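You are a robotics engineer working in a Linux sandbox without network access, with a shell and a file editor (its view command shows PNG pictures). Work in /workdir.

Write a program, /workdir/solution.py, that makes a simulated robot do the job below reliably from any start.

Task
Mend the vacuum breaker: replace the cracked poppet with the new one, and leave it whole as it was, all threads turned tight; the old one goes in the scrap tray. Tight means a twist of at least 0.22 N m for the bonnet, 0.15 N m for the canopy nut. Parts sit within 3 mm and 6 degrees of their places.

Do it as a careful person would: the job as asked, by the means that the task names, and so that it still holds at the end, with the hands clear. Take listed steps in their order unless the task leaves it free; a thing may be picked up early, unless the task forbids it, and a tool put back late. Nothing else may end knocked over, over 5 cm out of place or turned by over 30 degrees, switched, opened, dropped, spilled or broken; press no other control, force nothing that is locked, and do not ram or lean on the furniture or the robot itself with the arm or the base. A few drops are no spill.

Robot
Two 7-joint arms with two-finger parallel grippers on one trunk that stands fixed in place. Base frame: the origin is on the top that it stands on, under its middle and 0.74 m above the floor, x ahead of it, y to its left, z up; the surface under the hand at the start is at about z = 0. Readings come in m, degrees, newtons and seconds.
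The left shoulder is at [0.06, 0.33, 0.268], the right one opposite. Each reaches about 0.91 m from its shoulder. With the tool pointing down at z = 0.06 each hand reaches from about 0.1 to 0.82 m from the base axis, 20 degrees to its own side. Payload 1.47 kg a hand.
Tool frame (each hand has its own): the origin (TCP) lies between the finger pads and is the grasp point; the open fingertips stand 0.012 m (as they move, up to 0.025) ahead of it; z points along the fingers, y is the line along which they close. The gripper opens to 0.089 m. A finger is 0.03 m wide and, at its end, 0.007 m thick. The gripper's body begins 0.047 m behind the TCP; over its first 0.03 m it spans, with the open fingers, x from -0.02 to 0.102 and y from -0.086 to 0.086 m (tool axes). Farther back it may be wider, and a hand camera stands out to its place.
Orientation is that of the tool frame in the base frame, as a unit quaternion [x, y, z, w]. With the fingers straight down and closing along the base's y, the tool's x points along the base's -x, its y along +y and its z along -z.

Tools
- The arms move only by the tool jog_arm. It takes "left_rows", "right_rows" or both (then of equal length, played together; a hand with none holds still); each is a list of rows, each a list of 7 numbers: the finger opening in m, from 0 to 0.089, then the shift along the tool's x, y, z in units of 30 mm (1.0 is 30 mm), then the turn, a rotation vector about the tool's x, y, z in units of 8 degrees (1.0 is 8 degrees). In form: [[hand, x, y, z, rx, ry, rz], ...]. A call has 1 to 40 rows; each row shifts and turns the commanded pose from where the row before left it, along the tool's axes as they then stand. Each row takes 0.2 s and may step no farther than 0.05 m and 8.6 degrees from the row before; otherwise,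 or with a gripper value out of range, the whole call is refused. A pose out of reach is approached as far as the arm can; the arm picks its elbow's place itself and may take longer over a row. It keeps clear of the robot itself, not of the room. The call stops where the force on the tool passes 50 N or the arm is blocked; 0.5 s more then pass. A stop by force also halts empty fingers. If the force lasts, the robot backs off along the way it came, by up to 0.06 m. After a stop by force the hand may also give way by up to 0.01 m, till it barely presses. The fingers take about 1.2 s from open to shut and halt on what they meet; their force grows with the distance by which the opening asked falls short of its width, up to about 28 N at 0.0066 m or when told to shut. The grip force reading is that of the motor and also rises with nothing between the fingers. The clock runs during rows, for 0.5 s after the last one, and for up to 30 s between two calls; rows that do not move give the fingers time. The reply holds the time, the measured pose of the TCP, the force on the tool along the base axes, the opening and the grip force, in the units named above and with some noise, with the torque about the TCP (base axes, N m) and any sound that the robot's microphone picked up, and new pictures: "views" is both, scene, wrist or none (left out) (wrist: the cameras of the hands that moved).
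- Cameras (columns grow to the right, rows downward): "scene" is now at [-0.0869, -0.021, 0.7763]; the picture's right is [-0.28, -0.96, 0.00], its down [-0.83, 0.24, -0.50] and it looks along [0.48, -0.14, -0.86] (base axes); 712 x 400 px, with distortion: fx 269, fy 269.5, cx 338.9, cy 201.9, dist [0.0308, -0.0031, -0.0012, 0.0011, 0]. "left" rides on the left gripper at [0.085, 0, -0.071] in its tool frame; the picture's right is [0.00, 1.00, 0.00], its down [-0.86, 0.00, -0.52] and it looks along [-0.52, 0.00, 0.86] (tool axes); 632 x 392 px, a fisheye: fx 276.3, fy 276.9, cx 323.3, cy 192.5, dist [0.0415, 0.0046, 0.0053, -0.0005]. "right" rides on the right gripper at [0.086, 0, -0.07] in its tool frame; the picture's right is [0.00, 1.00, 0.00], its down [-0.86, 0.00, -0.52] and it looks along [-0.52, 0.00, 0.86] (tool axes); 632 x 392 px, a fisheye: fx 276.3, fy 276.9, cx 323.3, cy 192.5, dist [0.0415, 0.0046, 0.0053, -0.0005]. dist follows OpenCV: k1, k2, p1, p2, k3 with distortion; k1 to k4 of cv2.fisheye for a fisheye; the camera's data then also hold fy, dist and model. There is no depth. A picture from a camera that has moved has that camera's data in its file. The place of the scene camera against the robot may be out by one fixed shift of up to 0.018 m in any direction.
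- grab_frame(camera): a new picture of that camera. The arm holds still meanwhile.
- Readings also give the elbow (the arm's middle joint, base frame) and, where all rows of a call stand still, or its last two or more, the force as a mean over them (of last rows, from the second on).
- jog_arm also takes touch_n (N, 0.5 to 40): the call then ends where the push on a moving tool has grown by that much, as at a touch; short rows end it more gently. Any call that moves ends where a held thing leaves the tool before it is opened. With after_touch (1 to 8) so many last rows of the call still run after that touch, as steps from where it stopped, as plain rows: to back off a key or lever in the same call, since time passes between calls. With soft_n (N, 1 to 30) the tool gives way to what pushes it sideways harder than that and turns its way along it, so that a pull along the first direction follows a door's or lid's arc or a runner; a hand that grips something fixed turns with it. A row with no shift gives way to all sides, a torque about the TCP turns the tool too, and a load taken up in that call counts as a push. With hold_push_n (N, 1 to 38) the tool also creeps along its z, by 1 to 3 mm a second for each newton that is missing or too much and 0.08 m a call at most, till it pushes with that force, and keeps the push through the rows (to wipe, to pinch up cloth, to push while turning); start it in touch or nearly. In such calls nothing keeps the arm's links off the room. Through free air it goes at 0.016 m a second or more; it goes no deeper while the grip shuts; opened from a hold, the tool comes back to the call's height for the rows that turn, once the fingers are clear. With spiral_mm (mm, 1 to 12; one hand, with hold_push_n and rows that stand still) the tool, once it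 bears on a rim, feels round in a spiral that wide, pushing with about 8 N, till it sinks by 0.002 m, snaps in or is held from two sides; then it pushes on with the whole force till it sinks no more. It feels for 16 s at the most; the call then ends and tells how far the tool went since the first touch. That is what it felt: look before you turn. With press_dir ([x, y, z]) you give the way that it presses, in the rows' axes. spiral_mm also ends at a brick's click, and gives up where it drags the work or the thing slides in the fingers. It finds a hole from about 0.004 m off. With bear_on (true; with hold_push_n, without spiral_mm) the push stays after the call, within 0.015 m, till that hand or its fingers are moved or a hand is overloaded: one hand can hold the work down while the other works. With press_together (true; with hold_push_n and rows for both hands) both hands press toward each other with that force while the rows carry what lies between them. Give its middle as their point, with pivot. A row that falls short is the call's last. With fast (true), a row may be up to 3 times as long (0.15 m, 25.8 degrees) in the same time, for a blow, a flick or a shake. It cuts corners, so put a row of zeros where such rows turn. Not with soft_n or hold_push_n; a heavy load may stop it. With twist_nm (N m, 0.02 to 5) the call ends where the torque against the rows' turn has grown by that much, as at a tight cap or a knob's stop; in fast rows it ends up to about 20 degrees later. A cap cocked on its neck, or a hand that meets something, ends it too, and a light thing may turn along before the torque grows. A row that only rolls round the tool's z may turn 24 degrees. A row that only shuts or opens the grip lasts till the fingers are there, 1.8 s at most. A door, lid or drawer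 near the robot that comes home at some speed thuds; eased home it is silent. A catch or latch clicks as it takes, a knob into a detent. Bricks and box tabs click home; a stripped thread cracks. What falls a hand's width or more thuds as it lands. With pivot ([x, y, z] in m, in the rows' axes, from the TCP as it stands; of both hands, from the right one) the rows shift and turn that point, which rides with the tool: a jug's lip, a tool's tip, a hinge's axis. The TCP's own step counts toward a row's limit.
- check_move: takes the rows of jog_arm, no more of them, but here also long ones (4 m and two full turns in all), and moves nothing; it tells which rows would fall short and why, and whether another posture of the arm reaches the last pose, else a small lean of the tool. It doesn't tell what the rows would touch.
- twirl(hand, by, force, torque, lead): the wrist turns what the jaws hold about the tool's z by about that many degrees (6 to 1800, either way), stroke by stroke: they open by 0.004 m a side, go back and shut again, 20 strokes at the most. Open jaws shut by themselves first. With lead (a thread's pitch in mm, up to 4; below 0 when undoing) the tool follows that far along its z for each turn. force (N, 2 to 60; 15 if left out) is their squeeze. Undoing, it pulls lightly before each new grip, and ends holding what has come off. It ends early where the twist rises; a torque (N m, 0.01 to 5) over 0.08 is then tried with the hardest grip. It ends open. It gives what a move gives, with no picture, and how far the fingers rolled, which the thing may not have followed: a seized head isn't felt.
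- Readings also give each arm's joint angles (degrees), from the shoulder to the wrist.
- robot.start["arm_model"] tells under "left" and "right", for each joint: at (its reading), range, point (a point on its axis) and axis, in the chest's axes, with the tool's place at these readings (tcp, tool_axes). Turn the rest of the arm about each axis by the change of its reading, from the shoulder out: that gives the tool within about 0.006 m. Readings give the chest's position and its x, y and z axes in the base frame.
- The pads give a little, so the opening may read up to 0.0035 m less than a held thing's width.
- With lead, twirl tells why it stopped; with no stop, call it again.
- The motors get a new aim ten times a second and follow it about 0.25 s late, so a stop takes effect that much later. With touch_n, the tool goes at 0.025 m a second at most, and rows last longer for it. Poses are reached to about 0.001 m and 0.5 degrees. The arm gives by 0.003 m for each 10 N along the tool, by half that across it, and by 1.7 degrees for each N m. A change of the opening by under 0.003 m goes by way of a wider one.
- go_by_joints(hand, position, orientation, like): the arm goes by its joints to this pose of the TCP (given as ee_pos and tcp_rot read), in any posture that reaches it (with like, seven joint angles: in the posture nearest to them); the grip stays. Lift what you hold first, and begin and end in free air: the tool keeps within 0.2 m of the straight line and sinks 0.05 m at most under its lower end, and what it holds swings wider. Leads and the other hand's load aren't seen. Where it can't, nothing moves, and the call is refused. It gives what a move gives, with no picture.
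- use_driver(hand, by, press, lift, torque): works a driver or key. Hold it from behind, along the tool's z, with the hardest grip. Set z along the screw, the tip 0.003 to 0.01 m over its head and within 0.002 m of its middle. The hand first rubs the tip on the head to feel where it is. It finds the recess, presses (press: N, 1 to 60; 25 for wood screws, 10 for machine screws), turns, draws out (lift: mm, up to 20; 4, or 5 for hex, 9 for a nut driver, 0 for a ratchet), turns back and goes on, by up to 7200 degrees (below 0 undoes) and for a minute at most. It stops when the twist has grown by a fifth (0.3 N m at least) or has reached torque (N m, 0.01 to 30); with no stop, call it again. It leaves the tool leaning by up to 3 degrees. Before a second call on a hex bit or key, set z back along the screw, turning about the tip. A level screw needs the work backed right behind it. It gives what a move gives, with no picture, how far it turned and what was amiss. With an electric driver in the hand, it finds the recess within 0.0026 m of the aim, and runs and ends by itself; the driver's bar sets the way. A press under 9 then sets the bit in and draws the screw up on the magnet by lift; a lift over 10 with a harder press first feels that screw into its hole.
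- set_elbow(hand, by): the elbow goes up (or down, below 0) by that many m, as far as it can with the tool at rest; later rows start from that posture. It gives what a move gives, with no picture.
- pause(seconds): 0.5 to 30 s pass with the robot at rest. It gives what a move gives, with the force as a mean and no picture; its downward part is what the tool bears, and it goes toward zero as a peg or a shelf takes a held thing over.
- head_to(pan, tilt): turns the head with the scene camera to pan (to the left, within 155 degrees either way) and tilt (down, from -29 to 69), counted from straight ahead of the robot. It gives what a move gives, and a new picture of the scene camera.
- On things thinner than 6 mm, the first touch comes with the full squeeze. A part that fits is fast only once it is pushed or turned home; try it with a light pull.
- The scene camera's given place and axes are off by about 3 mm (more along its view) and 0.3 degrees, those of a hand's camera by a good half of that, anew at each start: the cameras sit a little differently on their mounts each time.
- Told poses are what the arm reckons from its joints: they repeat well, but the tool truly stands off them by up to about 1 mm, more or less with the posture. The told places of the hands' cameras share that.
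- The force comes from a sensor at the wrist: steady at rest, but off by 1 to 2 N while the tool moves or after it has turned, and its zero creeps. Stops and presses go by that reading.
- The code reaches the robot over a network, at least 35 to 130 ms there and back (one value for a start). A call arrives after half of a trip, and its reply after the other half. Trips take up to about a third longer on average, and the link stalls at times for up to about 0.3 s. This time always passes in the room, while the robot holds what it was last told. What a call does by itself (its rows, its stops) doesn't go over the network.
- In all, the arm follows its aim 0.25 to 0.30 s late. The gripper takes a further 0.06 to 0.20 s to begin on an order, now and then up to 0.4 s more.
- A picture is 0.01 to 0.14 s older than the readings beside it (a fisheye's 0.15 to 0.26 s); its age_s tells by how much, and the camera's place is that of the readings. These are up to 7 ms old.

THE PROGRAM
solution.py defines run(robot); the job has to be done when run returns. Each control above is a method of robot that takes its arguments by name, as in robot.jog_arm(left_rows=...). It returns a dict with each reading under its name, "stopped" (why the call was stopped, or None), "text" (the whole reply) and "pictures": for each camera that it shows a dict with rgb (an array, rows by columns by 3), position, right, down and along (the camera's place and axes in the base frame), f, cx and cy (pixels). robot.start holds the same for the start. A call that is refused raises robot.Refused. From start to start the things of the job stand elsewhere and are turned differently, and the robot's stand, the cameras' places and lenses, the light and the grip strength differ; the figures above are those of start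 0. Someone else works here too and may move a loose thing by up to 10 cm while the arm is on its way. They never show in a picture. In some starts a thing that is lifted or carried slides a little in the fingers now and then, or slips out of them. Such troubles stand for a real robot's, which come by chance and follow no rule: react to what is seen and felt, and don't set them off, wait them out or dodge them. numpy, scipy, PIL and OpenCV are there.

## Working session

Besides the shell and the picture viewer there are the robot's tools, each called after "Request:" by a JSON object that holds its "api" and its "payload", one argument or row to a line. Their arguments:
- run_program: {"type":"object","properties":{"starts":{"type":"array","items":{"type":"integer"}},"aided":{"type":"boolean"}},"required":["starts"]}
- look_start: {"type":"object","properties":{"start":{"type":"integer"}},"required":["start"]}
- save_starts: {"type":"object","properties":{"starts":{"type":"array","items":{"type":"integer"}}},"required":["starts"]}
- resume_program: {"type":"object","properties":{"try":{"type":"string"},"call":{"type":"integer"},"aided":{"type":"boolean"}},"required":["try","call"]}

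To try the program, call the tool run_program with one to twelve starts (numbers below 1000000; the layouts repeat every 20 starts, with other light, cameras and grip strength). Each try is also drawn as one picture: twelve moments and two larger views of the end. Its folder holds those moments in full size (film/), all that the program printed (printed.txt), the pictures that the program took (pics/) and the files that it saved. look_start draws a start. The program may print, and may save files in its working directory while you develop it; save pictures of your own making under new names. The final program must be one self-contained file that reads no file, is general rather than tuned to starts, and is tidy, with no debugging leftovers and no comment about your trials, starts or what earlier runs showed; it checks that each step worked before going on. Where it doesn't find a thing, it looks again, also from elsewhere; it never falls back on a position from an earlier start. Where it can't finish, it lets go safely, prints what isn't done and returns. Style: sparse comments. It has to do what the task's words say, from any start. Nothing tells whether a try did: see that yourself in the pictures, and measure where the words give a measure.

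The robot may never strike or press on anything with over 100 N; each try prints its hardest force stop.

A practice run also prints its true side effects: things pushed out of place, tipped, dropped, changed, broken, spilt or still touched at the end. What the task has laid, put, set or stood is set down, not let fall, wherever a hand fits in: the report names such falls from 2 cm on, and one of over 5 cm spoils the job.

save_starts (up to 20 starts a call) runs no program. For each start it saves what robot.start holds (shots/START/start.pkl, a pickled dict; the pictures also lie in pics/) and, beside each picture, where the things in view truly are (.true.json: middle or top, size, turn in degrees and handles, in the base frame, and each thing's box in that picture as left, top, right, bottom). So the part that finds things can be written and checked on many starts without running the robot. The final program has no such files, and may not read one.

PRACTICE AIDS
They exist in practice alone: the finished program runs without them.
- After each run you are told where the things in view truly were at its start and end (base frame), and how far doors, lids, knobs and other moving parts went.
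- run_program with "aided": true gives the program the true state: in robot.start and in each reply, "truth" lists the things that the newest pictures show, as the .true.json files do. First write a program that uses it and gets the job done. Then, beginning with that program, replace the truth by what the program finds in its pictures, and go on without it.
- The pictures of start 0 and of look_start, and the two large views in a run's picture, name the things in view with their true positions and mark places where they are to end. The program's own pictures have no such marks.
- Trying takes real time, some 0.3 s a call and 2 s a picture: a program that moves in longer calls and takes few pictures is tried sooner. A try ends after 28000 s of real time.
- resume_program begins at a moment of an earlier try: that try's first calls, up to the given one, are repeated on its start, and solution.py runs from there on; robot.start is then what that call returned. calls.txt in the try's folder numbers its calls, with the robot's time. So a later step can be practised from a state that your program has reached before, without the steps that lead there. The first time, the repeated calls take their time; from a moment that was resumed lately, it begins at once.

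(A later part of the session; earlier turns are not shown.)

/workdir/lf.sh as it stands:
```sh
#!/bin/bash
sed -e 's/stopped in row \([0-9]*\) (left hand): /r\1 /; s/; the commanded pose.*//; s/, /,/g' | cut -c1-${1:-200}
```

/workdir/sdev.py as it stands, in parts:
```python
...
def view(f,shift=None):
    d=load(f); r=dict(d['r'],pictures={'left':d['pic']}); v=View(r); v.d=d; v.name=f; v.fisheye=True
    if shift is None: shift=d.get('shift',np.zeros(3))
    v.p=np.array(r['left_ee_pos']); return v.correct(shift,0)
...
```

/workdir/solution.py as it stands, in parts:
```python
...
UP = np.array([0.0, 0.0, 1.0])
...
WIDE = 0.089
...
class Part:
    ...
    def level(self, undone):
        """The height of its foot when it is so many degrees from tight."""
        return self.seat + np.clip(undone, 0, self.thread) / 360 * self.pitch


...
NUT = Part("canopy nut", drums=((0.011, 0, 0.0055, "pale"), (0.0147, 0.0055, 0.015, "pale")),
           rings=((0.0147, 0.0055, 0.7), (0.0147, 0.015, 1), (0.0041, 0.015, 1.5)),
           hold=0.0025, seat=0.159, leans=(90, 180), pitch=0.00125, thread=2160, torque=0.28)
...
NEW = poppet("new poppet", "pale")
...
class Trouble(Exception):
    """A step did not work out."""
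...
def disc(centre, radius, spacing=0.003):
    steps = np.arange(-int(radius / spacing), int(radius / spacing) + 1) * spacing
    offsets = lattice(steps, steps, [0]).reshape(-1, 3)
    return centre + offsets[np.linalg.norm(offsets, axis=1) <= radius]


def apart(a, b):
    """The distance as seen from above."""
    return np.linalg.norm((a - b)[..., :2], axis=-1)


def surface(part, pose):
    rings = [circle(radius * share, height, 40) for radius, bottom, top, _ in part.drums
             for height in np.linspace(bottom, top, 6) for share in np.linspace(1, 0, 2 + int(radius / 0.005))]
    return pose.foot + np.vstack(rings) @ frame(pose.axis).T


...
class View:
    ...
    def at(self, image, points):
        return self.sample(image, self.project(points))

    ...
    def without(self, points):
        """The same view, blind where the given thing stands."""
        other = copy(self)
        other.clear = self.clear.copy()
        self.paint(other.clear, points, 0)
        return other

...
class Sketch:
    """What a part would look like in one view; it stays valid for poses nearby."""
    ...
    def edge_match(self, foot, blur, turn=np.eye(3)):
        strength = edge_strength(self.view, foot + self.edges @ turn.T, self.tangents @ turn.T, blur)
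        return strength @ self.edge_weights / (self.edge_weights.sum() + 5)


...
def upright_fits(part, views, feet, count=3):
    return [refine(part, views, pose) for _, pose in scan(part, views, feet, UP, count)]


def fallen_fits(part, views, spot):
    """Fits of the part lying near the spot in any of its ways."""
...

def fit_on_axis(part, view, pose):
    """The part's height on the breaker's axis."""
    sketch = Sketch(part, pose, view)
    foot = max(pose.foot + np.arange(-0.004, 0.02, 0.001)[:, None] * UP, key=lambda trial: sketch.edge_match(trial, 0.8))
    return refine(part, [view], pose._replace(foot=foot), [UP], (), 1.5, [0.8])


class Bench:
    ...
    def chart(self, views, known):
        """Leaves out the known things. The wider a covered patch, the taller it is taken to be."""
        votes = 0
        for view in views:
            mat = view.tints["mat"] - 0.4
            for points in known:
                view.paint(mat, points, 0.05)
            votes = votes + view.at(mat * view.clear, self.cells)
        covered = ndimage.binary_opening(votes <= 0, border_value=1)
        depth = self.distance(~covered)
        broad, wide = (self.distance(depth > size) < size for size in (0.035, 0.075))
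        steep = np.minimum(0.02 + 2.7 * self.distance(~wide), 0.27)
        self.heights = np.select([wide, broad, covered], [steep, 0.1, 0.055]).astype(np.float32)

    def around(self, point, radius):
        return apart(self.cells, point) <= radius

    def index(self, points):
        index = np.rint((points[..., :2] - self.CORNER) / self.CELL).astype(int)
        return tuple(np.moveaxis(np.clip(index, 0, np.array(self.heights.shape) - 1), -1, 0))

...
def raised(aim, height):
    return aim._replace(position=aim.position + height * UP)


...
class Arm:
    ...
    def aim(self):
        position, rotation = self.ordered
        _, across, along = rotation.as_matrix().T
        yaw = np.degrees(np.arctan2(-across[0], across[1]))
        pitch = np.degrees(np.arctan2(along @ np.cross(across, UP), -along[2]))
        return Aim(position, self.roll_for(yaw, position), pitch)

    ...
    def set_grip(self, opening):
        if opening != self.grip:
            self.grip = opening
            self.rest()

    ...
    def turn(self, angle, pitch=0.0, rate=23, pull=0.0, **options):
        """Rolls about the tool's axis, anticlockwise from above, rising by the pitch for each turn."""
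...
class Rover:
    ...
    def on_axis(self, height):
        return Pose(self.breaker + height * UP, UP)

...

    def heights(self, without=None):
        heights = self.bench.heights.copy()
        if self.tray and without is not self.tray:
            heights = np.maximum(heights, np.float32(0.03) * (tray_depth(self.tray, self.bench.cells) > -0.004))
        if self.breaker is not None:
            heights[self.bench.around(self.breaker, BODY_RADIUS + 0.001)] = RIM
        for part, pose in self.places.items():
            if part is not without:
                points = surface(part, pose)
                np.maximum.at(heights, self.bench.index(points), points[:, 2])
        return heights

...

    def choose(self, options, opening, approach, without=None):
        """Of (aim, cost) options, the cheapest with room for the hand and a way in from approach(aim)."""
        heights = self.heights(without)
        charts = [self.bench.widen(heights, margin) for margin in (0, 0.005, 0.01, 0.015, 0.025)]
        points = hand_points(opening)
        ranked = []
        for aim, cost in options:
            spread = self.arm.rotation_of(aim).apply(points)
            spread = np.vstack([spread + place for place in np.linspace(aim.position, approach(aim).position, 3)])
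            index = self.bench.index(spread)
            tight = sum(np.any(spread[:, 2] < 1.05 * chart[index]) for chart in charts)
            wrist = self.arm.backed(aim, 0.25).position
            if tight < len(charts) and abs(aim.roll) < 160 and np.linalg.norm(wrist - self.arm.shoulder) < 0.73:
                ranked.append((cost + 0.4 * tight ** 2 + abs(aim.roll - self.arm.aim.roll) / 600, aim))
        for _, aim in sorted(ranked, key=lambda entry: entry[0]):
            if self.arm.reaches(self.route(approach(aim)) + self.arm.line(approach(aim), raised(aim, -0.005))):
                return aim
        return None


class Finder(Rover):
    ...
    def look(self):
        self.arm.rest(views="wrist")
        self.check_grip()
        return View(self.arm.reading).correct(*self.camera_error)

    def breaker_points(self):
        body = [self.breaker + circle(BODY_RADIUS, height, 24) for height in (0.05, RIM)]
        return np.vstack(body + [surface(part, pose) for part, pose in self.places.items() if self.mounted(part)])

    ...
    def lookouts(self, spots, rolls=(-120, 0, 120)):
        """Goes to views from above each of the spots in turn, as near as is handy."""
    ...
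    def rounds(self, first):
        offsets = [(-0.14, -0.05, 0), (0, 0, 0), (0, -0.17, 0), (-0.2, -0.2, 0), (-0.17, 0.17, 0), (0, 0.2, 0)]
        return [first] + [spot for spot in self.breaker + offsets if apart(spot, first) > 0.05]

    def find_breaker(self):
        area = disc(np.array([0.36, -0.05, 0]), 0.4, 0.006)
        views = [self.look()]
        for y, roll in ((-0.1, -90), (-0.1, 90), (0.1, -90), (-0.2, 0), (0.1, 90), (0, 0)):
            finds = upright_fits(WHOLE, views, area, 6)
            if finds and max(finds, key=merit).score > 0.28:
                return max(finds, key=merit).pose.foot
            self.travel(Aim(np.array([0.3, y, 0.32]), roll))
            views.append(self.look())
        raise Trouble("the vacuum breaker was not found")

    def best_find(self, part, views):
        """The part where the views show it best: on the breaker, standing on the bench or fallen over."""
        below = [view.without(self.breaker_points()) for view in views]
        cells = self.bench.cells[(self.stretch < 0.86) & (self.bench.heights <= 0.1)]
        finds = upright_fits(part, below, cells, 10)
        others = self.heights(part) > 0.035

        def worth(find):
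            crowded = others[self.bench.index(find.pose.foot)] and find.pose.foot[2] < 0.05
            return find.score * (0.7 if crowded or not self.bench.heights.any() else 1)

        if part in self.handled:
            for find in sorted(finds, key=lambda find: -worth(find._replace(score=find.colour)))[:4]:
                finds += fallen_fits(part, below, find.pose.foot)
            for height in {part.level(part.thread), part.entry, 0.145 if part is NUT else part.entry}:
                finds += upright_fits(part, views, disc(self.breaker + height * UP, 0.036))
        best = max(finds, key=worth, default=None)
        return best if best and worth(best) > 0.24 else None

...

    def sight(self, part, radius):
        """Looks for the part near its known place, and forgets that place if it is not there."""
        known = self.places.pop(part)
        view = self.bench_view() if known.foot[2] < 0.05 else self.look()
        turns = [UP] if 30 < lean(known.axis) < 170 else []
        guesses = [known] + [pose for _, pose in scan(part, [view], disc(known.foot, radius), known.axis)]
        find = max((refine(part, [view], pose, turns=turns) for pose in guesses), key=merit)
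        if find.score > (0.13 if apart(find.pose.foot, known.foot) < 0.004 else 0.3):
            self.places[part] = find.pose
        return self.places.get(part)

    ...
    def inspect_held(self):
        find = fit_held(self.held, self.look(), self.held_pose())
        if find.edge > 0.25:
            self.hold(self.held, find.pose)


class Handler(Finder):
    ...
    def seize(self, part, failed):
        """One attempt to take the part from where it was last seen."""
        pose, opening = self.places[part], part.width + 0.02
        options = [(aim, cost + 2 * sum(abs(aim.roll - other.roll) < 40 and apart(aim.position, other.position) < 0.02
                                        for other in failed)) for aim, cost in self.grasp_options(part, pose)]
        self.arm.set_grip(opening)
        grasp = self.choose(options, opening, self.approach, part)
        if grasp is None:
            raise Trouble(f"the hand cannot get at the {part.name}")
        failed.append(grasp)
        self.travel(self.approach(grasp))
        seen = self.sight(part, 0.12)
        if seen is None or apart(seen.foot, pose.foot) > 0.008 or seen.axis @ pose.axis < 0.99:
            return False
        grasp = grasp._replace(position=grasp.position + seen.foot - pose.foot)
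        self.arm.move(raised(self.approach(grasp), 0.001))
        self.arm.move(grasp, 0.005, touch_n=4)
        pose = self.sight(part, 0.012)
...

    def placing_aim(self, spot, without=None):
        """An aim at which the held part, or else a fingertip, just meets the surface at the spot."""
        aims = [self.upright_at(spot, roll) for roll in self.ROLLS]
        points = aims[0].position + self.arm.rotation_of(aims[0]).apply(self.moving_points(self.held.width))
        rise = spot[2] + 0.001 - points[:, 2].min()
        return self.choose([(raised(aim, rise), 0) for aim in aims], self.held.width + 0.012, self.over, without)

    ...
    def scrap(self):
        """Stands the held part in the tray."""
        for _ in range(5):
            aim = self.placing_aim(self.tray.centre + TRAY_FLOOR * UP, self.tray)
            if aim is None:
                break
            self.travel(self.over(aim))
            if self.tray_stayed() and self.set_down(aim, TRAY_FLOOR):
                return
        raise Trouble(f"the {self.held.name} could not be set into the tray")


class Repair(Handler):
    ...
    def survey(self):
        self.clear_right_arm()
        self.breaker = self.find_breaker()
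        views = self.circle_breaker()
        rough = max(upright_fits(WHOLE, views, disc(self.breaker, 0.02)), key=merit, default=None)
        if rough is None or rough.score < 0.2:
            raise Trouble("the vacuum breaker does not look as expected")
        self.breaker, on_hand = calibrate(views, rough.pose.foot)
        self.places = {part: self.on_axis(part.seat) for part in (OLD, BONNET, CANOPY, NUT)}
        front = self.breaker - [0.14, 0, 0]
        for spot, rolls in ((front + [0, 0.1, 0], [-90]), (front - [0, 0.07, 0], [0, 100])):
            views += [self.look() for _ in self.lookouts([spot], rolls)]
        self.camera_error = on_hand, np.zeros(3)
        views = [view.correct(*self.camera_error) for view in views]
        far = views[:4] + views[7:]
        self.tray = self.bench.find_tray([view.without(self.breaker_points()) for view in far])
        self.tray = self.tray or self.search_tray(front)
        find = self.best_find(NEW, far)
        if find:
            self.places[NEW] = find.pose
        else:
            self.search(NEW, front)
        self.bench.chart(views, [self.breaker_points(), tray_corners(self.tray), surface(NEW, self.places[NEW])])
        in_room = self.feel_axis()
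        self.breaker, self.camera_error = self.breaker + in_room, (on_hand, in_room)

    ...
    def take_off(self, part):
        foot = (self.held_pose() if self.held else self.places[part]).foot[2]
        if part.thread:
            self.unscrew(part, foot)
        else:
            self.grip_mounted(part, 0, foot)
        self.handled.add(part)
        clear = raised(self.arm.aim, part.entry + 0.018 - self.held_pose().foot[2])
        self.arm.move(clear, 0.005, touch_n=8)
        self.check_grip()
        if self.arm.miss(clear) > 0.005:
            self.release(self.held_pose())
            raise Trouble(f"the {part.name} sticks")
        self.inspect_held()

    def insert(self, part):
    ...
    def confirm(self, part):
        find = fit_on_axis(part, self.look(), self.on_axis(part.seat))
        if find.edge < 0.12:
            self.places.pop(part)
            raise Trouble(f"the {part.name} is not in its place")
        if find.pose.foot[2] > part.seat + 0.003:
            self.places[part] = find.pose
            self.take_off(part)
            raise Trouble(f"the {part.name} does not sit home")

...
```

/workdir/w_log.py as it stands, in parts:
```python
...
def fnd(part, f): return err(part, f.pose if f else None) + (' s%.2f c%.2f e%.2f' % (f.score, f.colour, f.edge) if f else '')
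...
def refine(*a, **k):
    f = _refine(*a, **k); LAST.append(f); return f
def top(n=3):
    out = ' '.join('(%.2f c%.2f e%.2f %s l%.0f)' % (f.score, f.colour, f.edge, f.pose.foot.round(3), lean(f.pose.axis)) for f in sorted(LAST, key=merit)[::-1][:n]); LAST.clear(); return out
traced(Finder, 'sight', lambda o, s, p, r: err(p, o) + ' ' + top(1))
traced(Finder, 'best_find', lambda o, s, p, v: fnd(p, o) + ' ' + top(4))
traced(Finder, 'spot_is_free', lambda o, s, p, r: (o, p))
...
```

View /workdir/m.png

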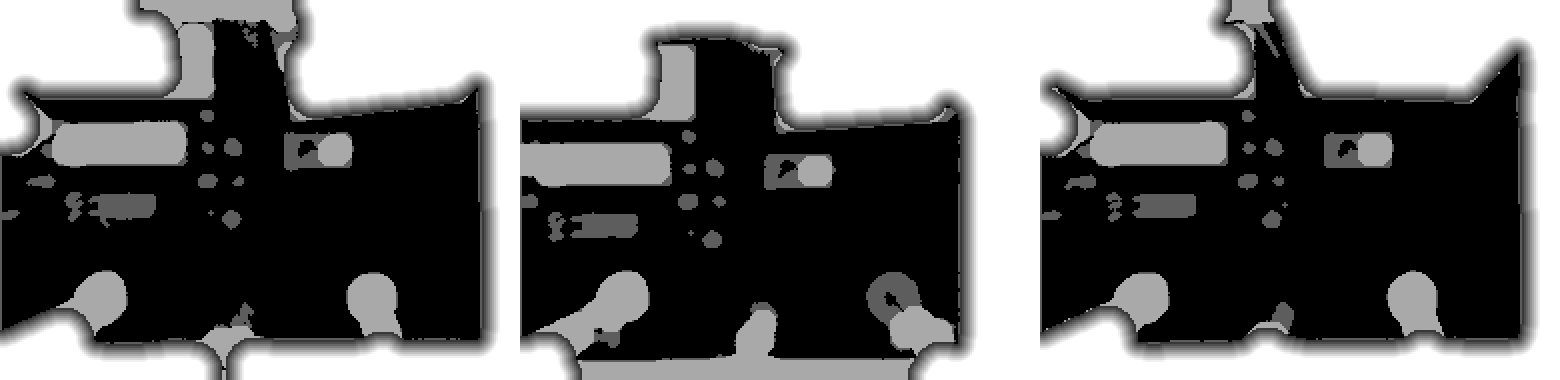

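```bash
cd /workdir && cat > ed.py <<'EOF'
def sub(f, a, b):
    f = 'src/' + f + '.py' if '.' not in f else f
    s = open(f).read()
    assert s.count(a) == 1, (f, s.count(a), a[:60])
    open(f, 'w').write(s.replace(a, b))
def between(f, start, end, new):
    f = 'src/' + f + '.py' if '.' not in f else f
    s = open(f).read()
    assert s.count(start) == 1, (f, s.count(start), start)
    i = s.index(start); j = s.index(end, i + 1) if end else len(s)
    open(f, 'w').write(s[:i] + new + s[j:])
EOF
python - <<'EOF'
from ed import *
sub('d_bench', '''        votes = 0
''', '''        votes, layers = 0, np.array([self.cells, self.cells + 0.03 * UP])
''')
sub('d_bench', "view.at(mat * view.clear, self.cells)", "view.at(mat * view.clear, layers)")
sub('d_bench', "binary_opening(votes <= 0,", "binary_opening(votes.min(0) <= 0,")
between('c_fit', 'def fit_on_axis', None, '''def fit_on_axis(part, views, pose):
    """The part on the breaker's axis, at or above the given height."""
    sketches = [Sketch(part, pose, view) for view in views]
    feet = pose.foot + np.arange(-0.004, 0.02, 0.001)[:, None] * UP
    foot = max(feet, key=lambda trial: sum(sketch.edge_match(trial, 0.8) for sketch in sketches))
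    return refine(part, views, pose._replace(foot=foot), np.eye(3), (), 1.5, [0.8])
''')
sub('f_hand', '''    def heights(self, without=None):
        heights = self.bench.heights.copy()
        if self.tray and without is not self.tray:
''', '''    def heights(self, without=None, tray=True):
        heights = self.bench.heights.copy()
        if self.tray and tray:
''')
sub('f_hand', '''    def choose(self, options, opening, approach, without=None):''', '''    def choose(self, options, opening, approach, heights):''')
sub('f_hand', '''        heights = self.heights(without)
        charts''', '''        charts''')
sub('f_hand', "self.approach, part)", "self.approach, self.heights(part))")
sub('f_hand', "def placing_aim(self, spot, without=None):", "def placing_aim(self, spot):")
sub('f_hand', '''        return self.choose([(raised(aim, rise), 0) for aim in aims], self.held.width + 0.012, self.over, without)''',
'''        options = [(raised(aim, rise), 0) for aim in aims]
        return self.choose(options, self.held.width + 0.012, self.over, self.heights(tray=spot[2] == 0))''')
sub('f_hand', "TRAY_FLOOR * UP, self.tray)", "TRAY_FLOOR * UP)")
between('f_hand', '    def best_find', '    def sight', '''    def best_find(self, part, views, reach):
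        """The part where the views show it best: standing on the bench, fallen over or on the breaker."""
        below = [view.without(self.breaker_points()) for view in views]
        area = self.bench.around(self.arm.position, reach) & (self.stretch < 0.86) & (self.bench.heights <= 0.1)
        finds = upright_fits(part, below, self.bench.cells[area], 10)
        taken = self.heights(part, tray=False) > 0

        def novelty(find):
            crowding = taken[self.bench.index(surface(part, find.pose))].mean()
            return 1 - 0.7 * crowding * (apart(find.pose.foot, self.breaker) > 0.1)

        if part in self.handled:
            for find in sorted(finds, key=lambda find: -find.colour * novelty(find))[:4]:
                finds += fallen_fits(part, below, find.pose.foot)
            for height in {part.level(part.thread), part.entry, 0.145 if part is NUT else part.entry}:
                finds += upright_fits(part, views, disc(self.breaker + height * UP, 0.036))
        best = max(finds, key=lambda find: find.score * novelty(find), default=None)
        return best if best and best.score * novelty(best) > (0.26 if part in self.handled else 0.34) else None

    def search(self, part, near):
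        self.arm.set_grip(WIDE)
        views = []
        for _ in self.lookouts(self.rounds(near)):
            views = views[-3:] + [self.look()]
            find = len(views) > 1 and self.best_find(part, views, 0.25)
            if find:
                self.places[part] = find.pose
                return
        raise Trouble(f"the {part.name} was not found")

''')
sub('f_hand', '''        if grasp is None:
            raise''', '''        if grasp is None:
            self.places.pop(part)
            raise''')
sub('g_job', "self.best_find(NEW, far)", "self.best_find(NEW, far, 0.6)")
sub('g_job', '''            raise Trouble(f"the {part.name} sticks")
        self.inspect_held()
''', '''            raise Trouble(f"the {part.name} sticks")
''')
sub('g_job', '''        find = fit_on_axis(part, self.look(), self.on_axis(part.seat))
''', '''        views = [self.look()]
        self.arm.turn(-np.copysign(self.SWING, self.arm.aim.roll))
        find = fit_on_axis(part, views + [self.look()], self.on_axis(part.seat))
''')
sub('w_log.py', "lambda o, s, p, v: fnd(p, o) + ' ' + top(4)", "lambda o, s, p, v, r: fnd(p, o) + ' ' + top(4)")
EOF
cat src/*.py w_log.py > solution.py && python -c "import solution"; grep -E 'tighten' runs/013_start7/log.txt | ./lf.sh 150
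```

```text
203 404.0 bon screw.tighten.grip_mounted.release.set_grip.rest [0.4197,-0.1724,0.1423] q7 -10.5 F [0.31,0.25,0.05] Tz -0.01 o 0.0669   
204 405.4 bon screw.tighten.grip_mounted.turn [0.4195,-0.1729,0.1428] q7 60.3 F [0.6,0.0,-0.1] Tz -0.01 o 0.0669   
205 406.2 bon screw.tighten.grip_mounted.move [0.4196,-0.1728,0.1428] q7 60.4 F [0.6,0.1,-0.3] Tz -0.01 o 0.0669   
206 407.5 bon screw.tighten.grip_mounted.set_grip.rest [0.4195,-0.1728,0.143] q7 60.4 F [0.5,0.16,-0.04] Tz -0.01 o 0.0557   
207 408.3 bon screw.tighten.turn [0.4195,-0.1727,0.1429] q7 57.1 F [0.3,0.0,0.0] Tz 0.28 o 0.0557  bon:[0.42,-0.173,0.139],-128,0  
208 409.1 bon screw.tighten.turn [0.4195,-0.1727,0.1429] q7 53.6 F [-0.1,-0.2,-0.1] Tz 0.35 o 0.0557  bon:[0.42,-0.173,0.139],-131,0  
209 409.9 bon screw.tighten.turn [0.4195,-0.1727,0.1429] q7 49.7 F [0.4,0.0,0.0] Tz 0.38 o 0.0557  bon:[0.42,-0.173,0.139],-136,0  
210 410.7 bon screw.tighten.turn [0.4196,-0.1727,0.1429] q7 46.6 F [-0.2,-0.2,-0.1] Tz 0.71 o 0.0557  bon:[0.42,-0.173,0.139],-139,0  
285 567.2 nut screw.tighten.grip_mounted.release.set_grip.rest [0.4192,-0.1727,0.1856] q7 66.1 F [0.3,0.02,-0.31] Tz -0.01 o 0.0411   
286 568.0 nut screw.tighten.grip_mounted.turn [0.4191,-0.1728,0.1856] q7 62.1 F [0.4,0.0,-0.2] Tz -0.01 o 0.0411   
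287 568.7 nut screw.tighten.grip_mounted.move [0.4202,-0.1733,0.1864] q7 62.0 F [0.5,-0.2,-0.2] Tz 0.0 o 0.0411   
288 569.9 nut screw.tighten.grip_mounted.set_grip.rest [0.4205,-0.1729,0.1868] q7 62.0 F [0.49,-0.47,-0.32] Tz 0.0 o 0.0293   
289 570.7 nut screw.tighten.turn [0.4205,-0.1729,0.1868] q7 58.8 F [0.1,-1.1,0.2] Tz 0.29 o 0.0293  nut:[0.42,-0.173,0.167],172,0  
```

Request:
{"api": "run_program", "payload": {
  "starts": [0,1,3,4,5,6,8,9,13,16,17,18],
  "aided": true
}}

```text
start 0: the program ran to its end; ended at 608 s after 309 calls; force stops 0; side effects: none; picture: runs/014_start0/film.png
truly, at the start (base frame, m): new poppet middle [0.144, -0.197, 0.029], turned 83.0 degrees; canopy middle [0.42, -0.173, 0.14], turned -90.0 degrees; canopy nut middle [0.42, -0.173, 0.167], turned -90.0 degrees; scrap top [0.307, -0.138, 0.004], turned 58.0 degrees; handle flange middle [0.265, -0.008, 0.019], turned -90.0 degrees; blue cartridge middle [0.345, -0.008, 0.025], turned -90.0 degrees; faucet handle middle [0.425, -0.008, 0.017], turned -90.0 degrees; bonnet nut middle [0.345, 0.067, 0.011], turned -90.0 degrees; scrap tray middle [0.307, -0.138, 0.014], turned 58.0 degrees; seat seal middle [0.265, 0.067, 0.005], turned -90.0 degrees; red button middle [0.425, 0.067, 0.008], turned -90.0 degrees; spout cap middle [0.5, 0.062, 0.01], turned -90.0 degrees; swivel spout middle [0.285, 0.24, 0.053], turned 0.0 degrees
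truly, at the end (base frame, m): canopy middle [0.42, -0.174, 0.14], turned 17.0 degrees; bonnet middle [0.42, -0.173, 0.139], turned 76.0 degrees; canopy nut middle [0.42, -0.173, 0.167], turned -8.0 degrees; cracked poppet middle [0.31, -0.136, 0.033], turned -97.0 degrees; scrap top [0.307, -0.138, 0.004], turned 58.0 degrees; scrap tray middle [0.307, -0.138, 0.014], turned 58.0 degrees; handle flange middle [0.265, -0.008, 0.019], turned -90.0 degrees; blue cartridge middle [0.345, -0.008, 0.025], turned -90.0 degrees; faucet handle middle [0.425, -0.008, 0.017], turned -90.0 degrees; bonnet nut middle [0.345, 0.067, 0.011], turned -90.0 degrees; seat seal middle [0.265, 0.067, 0.005], turned -90.0 degrees; red button middle [0.425, 0.067, 0.008], turned -90.0 degrees; spout cap middle [0.5, 0.062, 0.01], turned -90.0 degrees; leaflet middle [0.607, -0.33, 0.133], turned -84.0 degrees; swivel spout middle [0.285, 0.24, 0.053], turned 0.0 degrees
The vacuum breaker is mended.

start 1: the program ran to its end; ended at 591 s after 307 calls; force stops 0; side effects: none; picture: runs/014_start1/film.png
truly, at the start (base frame, m): new poppet middle [0.23, -0.234, 0.029], turned -163.0 degrees; canopy middle [0.42, -0.073, 0.14], turned -90.0 degrees; bonnet middle [0.42, -0.073, 0.139], turned -90.0 degrees; canopy nut middle [0.42, -0.073, 0.167], turned -90.0 degrees; scrap top [0.25, -0.053, 0.004], turned -175.0 degrees; faucet handle middle [0.425, 0.092, 0.017], turned -90.0 degrees; blue cartridge middle [0.345, 0.092, 0.025], turned -90.0 degrees; spout cap middle [0.5, 0.162, 0.01], turned -90.0 degrees; red button middle [0.425, 0.167, 0.008], turned -90.0 degrees; bonnet nut middle [0.345, 0.167, 0.011], turned -90.0 degrees; scrap tray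 middle [0.25, -0.053, 0.014], turned -175.0 degrees; leaflet middle [0.619, -0.184, 0.133], turned -84.0 degrees; handle flange middle [0.265, 0.092, 0.019], turned -90.0 degrees; seat seal middle [0.265, 0.167, 0.005], turned -90.0 degrees
truly, at the end (base frame, m): canopy middle [0.42, -0.074, 0.14], turned 12.0 degrees; bonnet middle [0.42, -0.073, 0.139], turned 99.0 degrees; canopy nut middle [0.42, -0.073, 0.167], turned -140.0 degrees; cracked poppet middle [0.255, -0.054, 0.033], turned -104.0 degrees; scrap top [0.25, -0.053, 0.004], turned -175.0 degrees; scrap tray middle [0.25, -0.053, 0.014], turned -175.0 degrees; handle flange middle [0.265, 0.092, 0.019], turned -90.0 degrees; blue cartridge middle [0.345, 0.092, 0.025], turned -90.0 degrees; faucet handle middle [0.425, 0.092, 0.017], turned -90.0 degrees; seat seal middle [0.265, 0.167, 0.005], turned -90.0 degrees; bonnet nut middle [0.345, 0.167, 0.011], turned -90.0 degrees; red button middle [0.425, 0.167, 0.008], turned -90.0 degrees; spout cap middle [0.5, 0.162, 0.01], turned -90.0 degrees; leaflet middle [0.619, -0.184, 0.133], turned -84.0 degrees
The vacuum breaker is mended.

start 3: the program ran to its end; ended at 592 s after 305 calls; force stops 0; side effects: none; picture: runs/014_start3/film.png
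truly, at the start (base frame, m): new poppet middle [0.203, -0.125, 0.029], turned -178.0 degrees; canopy middle [0.37, -0.073, 0.14], turned -90.0 degrees; bonnet middle [0.37, -0.073, 0.139], turned -90.0 degrees; canopy nut middle [0.37, -0.073, 0.167], turned -90.0 degrees; scrap top [0.255, -0.014, 0.004], turned 70.0 degrees; faucet handle middle [0.375, 0.092, 0.017], turned -90.0 degrees; blue cartridge middle [0.295, 0.092, 0.025], turned -90.0 degrees; red button middle [0.375, 0.167, 0.008], turned -90.0 degrees; spout cap middle [0.45, 0.162, 0.01], turned -90.0 degrees; leaflet middle [0.571, -0.172, 0.133], turned -98.0 degrees; bonnet nut middle [0.295, 0.167, 0.011], turned -90.0 degrees; scrap tray middle [0.255, -0.014, 0.014], turned 70.0 degrees; handle flange middle [0.215, 0.092, 0.019], turned -90.0 degrees; seat seal middle [0.215, 0.167, 0.005], turned -90.0 degrees; swivel spout middle [0.235, 0.34, 0.053], turned 0.0 degrees; leaflet middle [0.591, 0.367, 0.133], turned -90.0 degrees
truly, at the end (base frame, m): canopy middle [0.37, -0.074, 0.14], turned 22.0 degrees; bonnet middle [0.37, -0.073, 0.139], turned -124.0 degrees; canopy nut middle [0.37, -0.073, 0.167], turned -142.0 degrees; cracked poppet middle [0.255, -0.015, 0.033], turned -98.0 degrees; scrap top [0.255, -0.014, 0.004], turned 70.0 degrees; scrap tray middle [0.255, -0.014, 0.014], turned 70.0 degrees; handle flange middle [0.215, 0.092, 0.019], turned -90.0 degrees; blue cartridge middle [0.295, 0.092, 0.025], turned -90.0 degrees; faucet handle middle [0.375, 0.092, 0.017], turned -90.0 degrees; bonnet nut middle [0.295, 0.167, 0.011], turned -90.0 degrees; seat seal middle [0.215, 0.167, 0.005], turned -90.0 degrees; red button middle [0.375, 0.167, 0.008], turned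 -90.0 degrees; spout cap middle [0.45, 0.162, 0.01], turned -90.0 degrees; leaflet middle [0.571, -0.172, 0.133], turned -98.0 degrees; swivel spout middle [0.235, 0.34, 0.053], turned 0.0 degrees
The vacuum breaker is mended.

start 4: the program ran to its end; ended at 610 s after 312 calls; force stops 0; side effects: none; picture: runs/014_start4/film.png
truly, at the start (base frame, m): new poppet middle [0.438, -0.078, 0.029], turned -21.0 degrees; canopy middle [0.37, -0.073, 0.14], turned -90.0 degrees; bonnet middle [0.37, -0.073, 0.139], turned -90.0 degrees; canopy nut middle [0.37, -0.073, 0.167], turned -90.0 degrees; scrap top [0.216, -0.042, 0.004], turned 151.0 degrees; faucet handle middle [0.375, 0.092, 0.017], turned -90.0 degrees; blue cartridge middle [0.295, 0.092, 0.025], turned -90.0 degrees; red button middle [0.375, 0.167, 0.008], turned -90.0 degrees; spout cap middle [0.45, 0.162, 0.01], turned -90.0 degrees; bonnet nut middle [0.295, 0.167, 0.011], turned -90.0 degrees; leaflet middle [0.591, -0.263, 0.133], turned -87.0 degrees; handle flange middle [0.215, 0.092, 0.019], turned -90.0 degrees; seat seal middle [0.215, 0.167, 0.005], turned -90.0 degrees; scrap tray middle [0.216, -0.042, 0.014], turned 151.0 degrees; swivel spout middle [0.235, 0.34, 0.053], turned 0.0 degrees
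truly, at the end (base frame, m): canopy middle [0.37, -0.073, 0.14], turned 24.0 degrees; bonnet middle [0.37, -0.073, 0.139], turned 179.0 degrees; canopy nut middle [0.37, -0.073, 0.167], turned -141.0 degrees; cracked poppet middle [0.22, -0.041, 0.033], turned -104.0 degrees; scrap top [0.216, -0.042, 0.004], turned 151.0 degrees; scrap tray middle [0.216, -0.042, 0.014], turned 151.0 degrees; handle flange middle [0.215, 0.092, 0.019], turned -90.0 degrees; blue cartridge middle [0.295, 0.092, 0.025], turned -90.0 degrees; faucet handle middle [0.375, 0.092, 0.017], turned -90.0 degrees; seat seal middle [0.215, 0.167, 0.005], turned -90.0 degrees; bonnet nut middle [0.295, 0.167, 0.011], turned -90.0 degrees; red button middle [0.375, 0.167, 0.008], turned -90.0 degrees; spout cap middle [0.45, 0.162, 0.01], turned -90.0 degrees; swivel spout middle [0.235, 0.34, 0.053], turned 0.0 degrees
The vacuum breaker is mended.

start 5: the program ran to its end; ended at 589 s after 306 calls; force stops 0; side effects: none; picture: runs/014_start5/film.png
truly, at the start (base frame, m): new poppet middle [0.157, -0.196, 0.029], turned -112.0 degrees; canopy middle [0.32, -0.073, 0.14], turned -90.0 degrees; bonnet middle [0.32, -0.073, 0.139], turned -90.0 degrees; canopy nut middle [0.32, -0.073, 0.167], turned -90.0 degrees; scrap top [0.169, -0.069, 0.004], turned -179.0 degrees; leaflet middle [0.526, -0.227, 0.133], turned -91.0 degrees; faucet handle middle [0.325, 0.092, 0.017], turned -90.0 degrees; spout cap middle [0.4, 0.162, 0.01], turned -90.0 degrees; red button middle [0.325, 0.167, 0.008], turned -90.0 degrees; blue cartridge middle [0.245, 0.092, 0.025], turned -90.0 degrees
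truly, at the end (base frame, m): canopy middle [0.32, -0.074, 0.14], turned -1.0 degrees; bonnet middle [0.32, -0.073, 0.139], turned -121.0 degrees; canopy nut middle [0.32, -0.073, 0.167], turned -145.0 degrees; cracked poppet middle [0.17, -0.07, 0.033], turned -107.0 degrees; scrap top [0.169, -0.069, 0.004], turned -179.0 degrees; scrap tray middle [0.169, -0.069, 0.014], turned -179.0 degrees; handle flange middle [0.165, 0.092, 0.019], turned -90.0 degrees; blue cartridge middle [0.245, 0.092, 0.025], turned -90.0 degrees; faucet handle middle [0.325, 0.092, 0.017], turned -90.0 degrees; seat seal middle [0.165, 0.167, 0.005], turned -90.0 degrees; bonnet nut middle [0.245, 0.167, 0.011], turned -90.0 degrees; red button middle [0.325, 0.167, 0.008], turned -90.0 degrees; leaflet middle [0.526, -0.227, 0.133], turned -91.0 degrees; spout cap middle [0.4, 0.162, 0.01], turned -90.0 degrees
The vacuum breaker is mended.

start 6: the program ran to its end; ended at 608 s after 309 calls; force stops 0; side effects: none; picture: runs/014_start6/film.png
truly, at the start (base frame, m): new poppet middle [0.198, -0.185, 0.029], turned -113.0 degrees; canopy middle [0.37, -0.073, 0.14], turned -90.0 degrees; canopy nut middle [0.37, -0.073, 0.167], turned -90.0 degrees; scrap top [0.242, -0.029, 0.004], turned -80.0 degrees; leaflet middle [0.577, -0.251, 0.133], turned -88.0 degrees; faucet handle middle [0.375, 0.092, 0.017], turned -90.0 degrees; blue cartridge middle [0.295, 0.092, 0.025], turned -90.0 degrees; handle flange middle [0.215, 0.092, 0.019], turned -90.0 degrees; scrap tray middle [0.242, -0.029, 0.014], turned -80.0 degrees; bonnet nut middle [0.295, 0.167, 0.011], turned -90.0 degrees; red button middle [0.375, 0.167, 0.008], turned -90.0 degrees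; seat seal middle [0.215, 0.167, 0.005], turned -90.0 degrees; spout cap middle [0.45, 0.162, 0.01], turned -90.0 degrees
truly, at the end (base frame, m): canopy middle [0.37, -0.074, 0.14], turned 15.0 degrees; bonnet middle [0.37, -0.073, 0.139], turned 88.0 degrees; canopy nut middle [0.37, -0.073, 0.167], turned -156.0 degrees; cracked poppet middle [0.24, -0.03, 0.033], turned -101.0 degrees; scrap top [0.242, -0.029, 0.004], turned -80.0 degrees; scrap tray middle [0.242, -0.029, 0.014], turned -80.0 degrees; handle flange middle [0.215, 0.092, 0.019], turned -90.0 degrees; blue cartridge middle [0.295, 0.092, 0.025], turned -90.0 degrees; faucet handle middle [0.375, 0.092, 0.017], turned -90.0 degrees; bonnet nut middle [0.295, 0.167, 0.011], turned -90.0 degrees; seat seal middle [0.215, 0.167, 0.005], turned -90.0 degrees; red button middle [0.375, 0.167, 0.008], turned -90.0 degrees; spout cap middle [0.45, 0.162, 0.01], turned -90.0 degrees; swivel spout middle [0.235, 0.34, 0.053], turned 0.0 degrees; leaflet middle [0.577, -0.251, 0.133], turned -88.0 degrees
The vacuum breaker is mended.

start 8: the program ran to its end; ended at 626 s after 333 calls; force stops 0; side effects: none; picture: runs/014_start8/film.png
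truly, at the start (base frame, m): new poppet middle [0.17, -0.28, 0.029], turned -40.0 degrees; canopy middle [0.37, -0.173, 0.14], turned -90.0 degrees; canopy nut middle [0.37, -0.173, 0.167], turned -90.0 degrees; scrap top [0.23, -0.123, 0.004], turned -90.0 degrees; blue cartridge middle [0.295, -0.008, 0.025], turned -90.0 degrees; faucet handle middle [0.375, -0.008, 0.017], turned -90.0 degrees; handle flange middle [0.215, -0.008, 0.019], turned -90.0 degrees; bonnet nut middle [0.295, 0.067, 0.011], turned -90.0 degrees; scrap tray middle [0.23, -0.123, 0.014], turned -90.0 degrees; red button middle [0.375, 0.067, 0.008], turned -90.0 degrees; seat seal middle [0.215, 0.067, 0.005], turned -90.0 degrees; spout cap middle [0.45, 0.062, 0.01], turned -90.0 degrees; swivel spout middle [0.235, 0.24, 0.053], turned 0.0 degrees
truly, at the end (base frame, m): canopy middle [0.371, -0.173, 0.14], turned 15.0 degrees; bonnet middle [0.37, -0.173, 0.139], turned -107.0 degrees; canopy nut middle [0.37, -0.173, 0.167], turned -113.0 degrees; cracked poppet middle [0.23, -0.126, 0.033], turned -102.0 degrees; scrap top [0.23, -0.123, 0.004], turned -90.0 degrees; scrap tray middle [0.23, -0.123, 0.014], turned -90.0 degrees; handle flange middle [0.215, -0.008, 0.019], turned -90.0 degrees; blue cartridge middle [0.295, -0.008, 0.025], turned -90.0 degrees; faucet handle middle [0.375, -0.008, 0.017], turned -90.0 degrees; bonnet nut middle [0.295, 0.067, 0.011], turned -90.0 degrees; seat seal middle [0.215, 0.067, 0.005], turned -90.0 degrees; red button middle [0.375, 0.067, 0.008], turned -90.0 degrees; spout cap middle [0.45, 0.062, 0.01], turned -90.0 degrees; leaflet middle [0.59, -0.26, 0.133], turned -87.0 degrees; swivel spout middle [0.235, 0.24, 0.053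], turned 0.0 degrees
The vacuum breaker is mended.

start 9: the program ran to its end; ended at 675 s after 343 calls; force stops 0; side effects: none; picture: runs/014_start9/film.png
truly, at the start (base frame, m): new poppet middle [0.377, 0.017, 0.029], turned 30.0 degrees; canopy middle [0.37, -0.073, 0.14], turned -90.0 degrees; canopy nut middle [0.37, -0.073, 0.167], turned -90.0 degrees; scrap top [0.262, -0.021, 0.004], turned -125.0 degrees; faucet handle middle [0.375, 0.092, 0.017], turned -90.0 degrees; leaflet middle [0.569, -0.261, 0.133], turned -88.0 degrees; blue cartridge middle [0.295, 0.092, 0.025], turned -90.0 degrees; red button middle [0.375, 0.167, 0.008], turned -90.0 degrees
truly, at the end (base frame, m): canopy middle [0.371, -0.073, 0.14], turned 14.0 degrees; bonnet middle [0.37, -0.073, 0.139], turned 70.0 degrees; canopy nut middle [0.37, -0.073, 0.167], turned -108.0 degrees; cracked poppet middle [0.265, -0.021, 0.033], turned -113.0 degrees; scrap top [0.262, -0.021, 0.004], turned -125.0 degrees; scrap tray middle [0.262, -0.021, 0.014], turned -125.0 degrees; handle flange middle [0.215, 0.092, 0.019], turned -90.0 degrees; blue cartridge middle [0.295, 0.092, 0.025], turned -90.0 degrees; faucet handle middle [0.375, 0.092, 0.017], turned -90.0 degrees; bonnet nut middle [0.295, 0.167, 0.011], turned -90.0 degrees; seat seal middle [0.215, 0.167, 0.005], turned -90.0 degrees; red button middle [0.375, 0.167, 0.008], turned -90.0 degrees; spout cap middle [0.45, 0.162, 0.01], turned -90.0 degrees; swivel spout middle [0.235, 0.34, 0.053], turned 0.0 degrees; leaflet middle [0.569, -0.261, 0.133], turned -88.0 degrees
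Trying again: the bonnet is not in the fingers.
The vacuum breaker is mended.

start 13: the program ran to its end; ended at 612 s after 303 calls; force stops 0; side effects: none; picture: runs/014_start13/film.png
truly, at the start (base frame, m): new poppet middle [0.284, -0.131, 0.029], turned -47.0 degrees; canopy middle [0.37, -0.073, 0.14], turned -90.0 degrees; bonnet middle [0.37, -0.073, 0.139], turned -90.0 degrees; canopy nut middle [0.37, -0.073, 0.167], turned -90.0 degrees; scrap top [0.173, -0.125, 0.004], turned -77.0 degrees; faucet handle middle [0.375, 0.092, 0.017], turned -90.0 degrees; leaflet middle [0.538, -0.178, 0.133], turned -87.0 degrees; blue cartridge middle [0.295, 0.092, 0.025], turned -90.0 degrees; red button middle [0.375, 0.167, 0.008], turned -90.0 degrees; spout cap middle [0.45, 0.162, 0.01], turned -90.0 degrees; handle flange middle [0.215, 0.092, 0.019], turned -90.0 degrees; bonnet nut middle [0.295, 0.167, 0.011], turned -90.0 degrees
truly, at the end (base frame, m): canopy middle [0.37, -0.073, 0.14], turned 15.0 degrees; bonnet middle [0.37, -0.073, 0.139], turned -120.0 degrees; canopy nut middle [0.37, -0.073, 0.167], turned -122.0 degrees; cracked poppet middle [0.175, -0.126, 0.033], turned -113.0 degrees; scrap top [0.173, -0.125, 0.004], turned -77.0 degrees; scrap tray middle [0.173, -0.125, 0.014], turned -77.0 degrees; handle flange middle [0.215, 0.092, 0.019], turned -90.0 degrees; blue cartridge middle [0.295, 0.092, 0.025], turned -90.0 degrees; faucet handle middle [0.375, 0.092, 0.017], turned -90.0 degrees; seat seal middle [0.215, 0.167, 0.005], turned -90.0 degrees; leaflet middle [0.538, -0.178, 0.133], turned -87.0 degrees; bonnet nut middle [0.295, 0.167, 0.011], turned -90.0 degrees; red button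 middle [0.375, 0.167, 0.008], turned -90.0 degrees
The vacuum breaker is mended.

start 16: the program ran to its end; ended at 628 s after 326 calls; force stops 0; side effects: none; picture: runs/014_start16/film.png
truly, at the start (base frame, m): new poppet middle [0.128, -0.204, 0.029], turned -99.0 degrees; canopy middle [0.37, -0.073, 0.14], turned -90.0 degrees; bonnet middle [0.37, -0.073, 0.139], turned -90.0 degrees; canopy nut middle [0.37, -0.073, 0.167], turned -90.0 degrees; scrap top [0.23, -0.023, 0.004], turned -90.0 degrees; leaflet middle [0.563, -0.132, 0.133], turned -86.0 degrees; scrap tray middle [0.23, -0.023, 0.014], turned -90.0 degrees; faucet handle middle [0.375, 0.092, 0.017], turned -90.0 degrees; spout cap middle [0.45, 0.162, 0.01], turned -90.0 degrees
truly, at the end (base frame, m): canopy middle [0.37, -0.074, 0.14], turned -88.0 degrees; bonnet middle [0.37, -0.073, 0.139], turned -39.0 degrees; canopy nut middle [0.37, -0.073, 0.167], turned -111.0 degrees; cracked poppet middle [0.231, -0.025, 0.033], turned -102.0 degrees; scrap top [0.23, -0.023, 0.004], turned -90.0 degrees; scrap tray middle [0.23, -0.023, 0.014], turned -90.0 degrees; handle flange middle [0.215, 0.092, 0.019], turned -90.0 degrees; blue cartridge middle [0.295, 0.092, 0.025], turned -90.0 degrees; faucet handle middle [0.375, 0.092, 0.017], turned -90.0 degrees; bonnet nut middle [0.295, 0.167, 0.011], turned -90.0 degrees; seat seal middle [0.215, 0.167, 0.005], turned -90.0 degrees; red button middle [0.375, 0.167, 0.008], turned -90.0 degrees; leaflet middle [0.563, -0.132, 0.133], turned -86.0 degrees; spout cap middle [0.45, 0.162, 0.01], turned -90.0 degrees; swivel spout middle [0.235, 0.34, 0.053], turned 0.0 degrees
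Trying again: the canopy is not in the fingers.
The vacuum breaker is mended.

start 17: the program ran to its end; ended at 610 s after 308 calls; force stops 0; side effects: none; picture: runs/014_start17/film.png
truly, at the start (base frame, m): new poppet middle [0.254, -0.185, 0.029], turned -119.0 degrees; canopy middle [0.37, -0.073, 0.14], turned -90.0 degrees; canopy nut middle [0.37, -0.073, 0.167], turned -90.0 degrees; scrap top [0.227, -0.042, 0.004], turned 100.0 degrees; faucet handle middle [0.375, 0.092, 0.017], turned -90.0 degrees; blue cartridge middle [0.295, 0.092, 0.025], turned -90.0 degrees; handle flange middle [0.215, 0.092, 0.019], turned -90.0 degrees; scrap tray middle [0.227, -0.042, 0.014], turned 100.0 degrees; bonnet nut middle [0.295, 0.167, 0.011], turned -90.0 degrees; red button middle [0.375, 0.167, 0.008], turned -90.0 degrees; seat seal middle [0.215, 0.167, 0.005], turned -90.0 degrees; spout cap middle [0.45, 0.162, 0.01], turned -90.0 degrees; leaflet middle [0.532, -0.239, 0.133], turned -89.0 degrees
truly, at the end (base frame, m): canopy middle [0.369, -0.074, 0.14], turned 16.0 degrees; bonnet middle [0.37, -0.073, 0.139], turned -62.0 degrees; canopy nut middle [0.37, -0.073, 0.167], turned -138.0 degrees; cracked poppet middle [0.225, -0.04, 0.033], turned -104.0 degrees; scrap top [0.227, -0.042, 0.004], turned 100.0 degrees; scrap tray middle [0.227, -0.042, 0.014], turned 100.0 degrees; handle flange middle [0.215, 0.092, 0.019], turned -90.0 degrees; blue cartridge middle [0.295, 0.092, 0.025], turned -90.0 degrees; faucet handle middle [0.375, 0.092, 0.017], turned -90.0 degrees; seat seal middle [0.215, 0.167, 0.005], turned -90.0 degrees; bonnet nut middle [0.295, 0.167, 0.011], turned -90.0 degrees; red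 button middle [0.375, 0.167, 0.008], turned -90.0 degrees; spout cap middle [0.45, 0.162, 0.01], turned -90.0 degrees; leaflet middle [0.532, -0.239, 0.133], turned -89.0 degrees; swivel spout middle [0.235, 0.34, 0.053], turned 0.0 degrees
The vacuum breaker is mended.

start 18: the program ran to its end; ended at 699 s after 319 calls; force stops 0; side effects: none; picture: runs/014_start18/film.png
truly, at the start (base frame, m): new poppet middle [0.418, -0.259, 0.029], turned -91.0 degrees; canopy middle [0.42, -0.073, 0.14], turned -90.0 degrees; bonnet middle [0.42, -0.073, 0.139], turned -90.0 degrees; canopy nut middle [0.42, -0.073, 0.167], turned -90.0 degrees; scrap top [0.28, -0.023, 0.004], turned -90.0 degrees; faucet handle middle [0.425, 0.092, 0.017], turned -90.0 degrees; blue cartridge middle [0.345, 0.092, 0.025], turned -90.0 degrees; handle flange middle [0.265, 0.092, 0.019], turned -90.0 degrees; scrap tray middle [0.28, -0.023, 0.014], turned -90.0 degrees; bonnet nut middle [0.345, 0.167, 0.011], turned -90.0 degrees; red button middle [0.425, 0.167, 0.008], turned -90.0 degrees; spout cap middle [0.5, 0.162, 0.01], turned -90.0 degrees; seat seal middle [0.265, 0.167, 0.005], turned -90.0 degrees; leaflet middle [0.612, -0.176, 0.133], turned -96.0 degrees; swivel spout middle [0.285, 0.34, 0.053], turned 0.0 degrees
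truly, at the end (base frame, m): new poppet middle [0.462, -0.294, 0.015], turned -141.0 degrees; canopy middle [0.321, -0.225, 0.019], turned -108.0 degrees; bonnet middle [0.245, -0.145, 0.034], turned -125.0 degrees; canopy nut middle [0.325, -0.13, 0.008], turned 127.0 degrees; cracked poppet middle [0.281, -0.026, 0.033], turned -100.0 degrees; scrap top [0.28, -0.023, 0.004], turned -90.0 degrees; faucet handle middle [0.425, 0.092, 0.017], turned -90.0 degrees; red button middle [0.425, 0.167, 0.008], turned -90.0 degrees; blue cartridge middle [0.345, 0.092, 0.025], turned -90.0 degrees; bonnet nut middle [0.345, 0.167, 0.011], turned -90.0 degrees; spout cap middle [0.5, 0.162, 0.01], turned -90.0 degrees; handle flange middle [0.265, 0.092, 0.019], turned -90.0 degrees; seat seal middle [0.265, 0.167, 0.005], turned -90.0 degrees; scrap tray middle [0.28, -0.023, 0.014], turned -90.0 degrees; swivel spout middle [0.285, 0.34, 0.053], turned 0.0 degrees; leaflet middle [0.641, 0.367, 0.133], turned -90.0 degrees
Trying again: the new poppet is not in the fingers.
Trying again: the hand cannot get at the new poppet.
Trying again: the new poppet was not found.
Trying again: the hand cannot get at the new poppet.
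Stopped: the new poppet was not found. Not done: fit the new poppet; fit the bonnet; fit the canopy; fit the canopy nut; check on the cracked poppet
```

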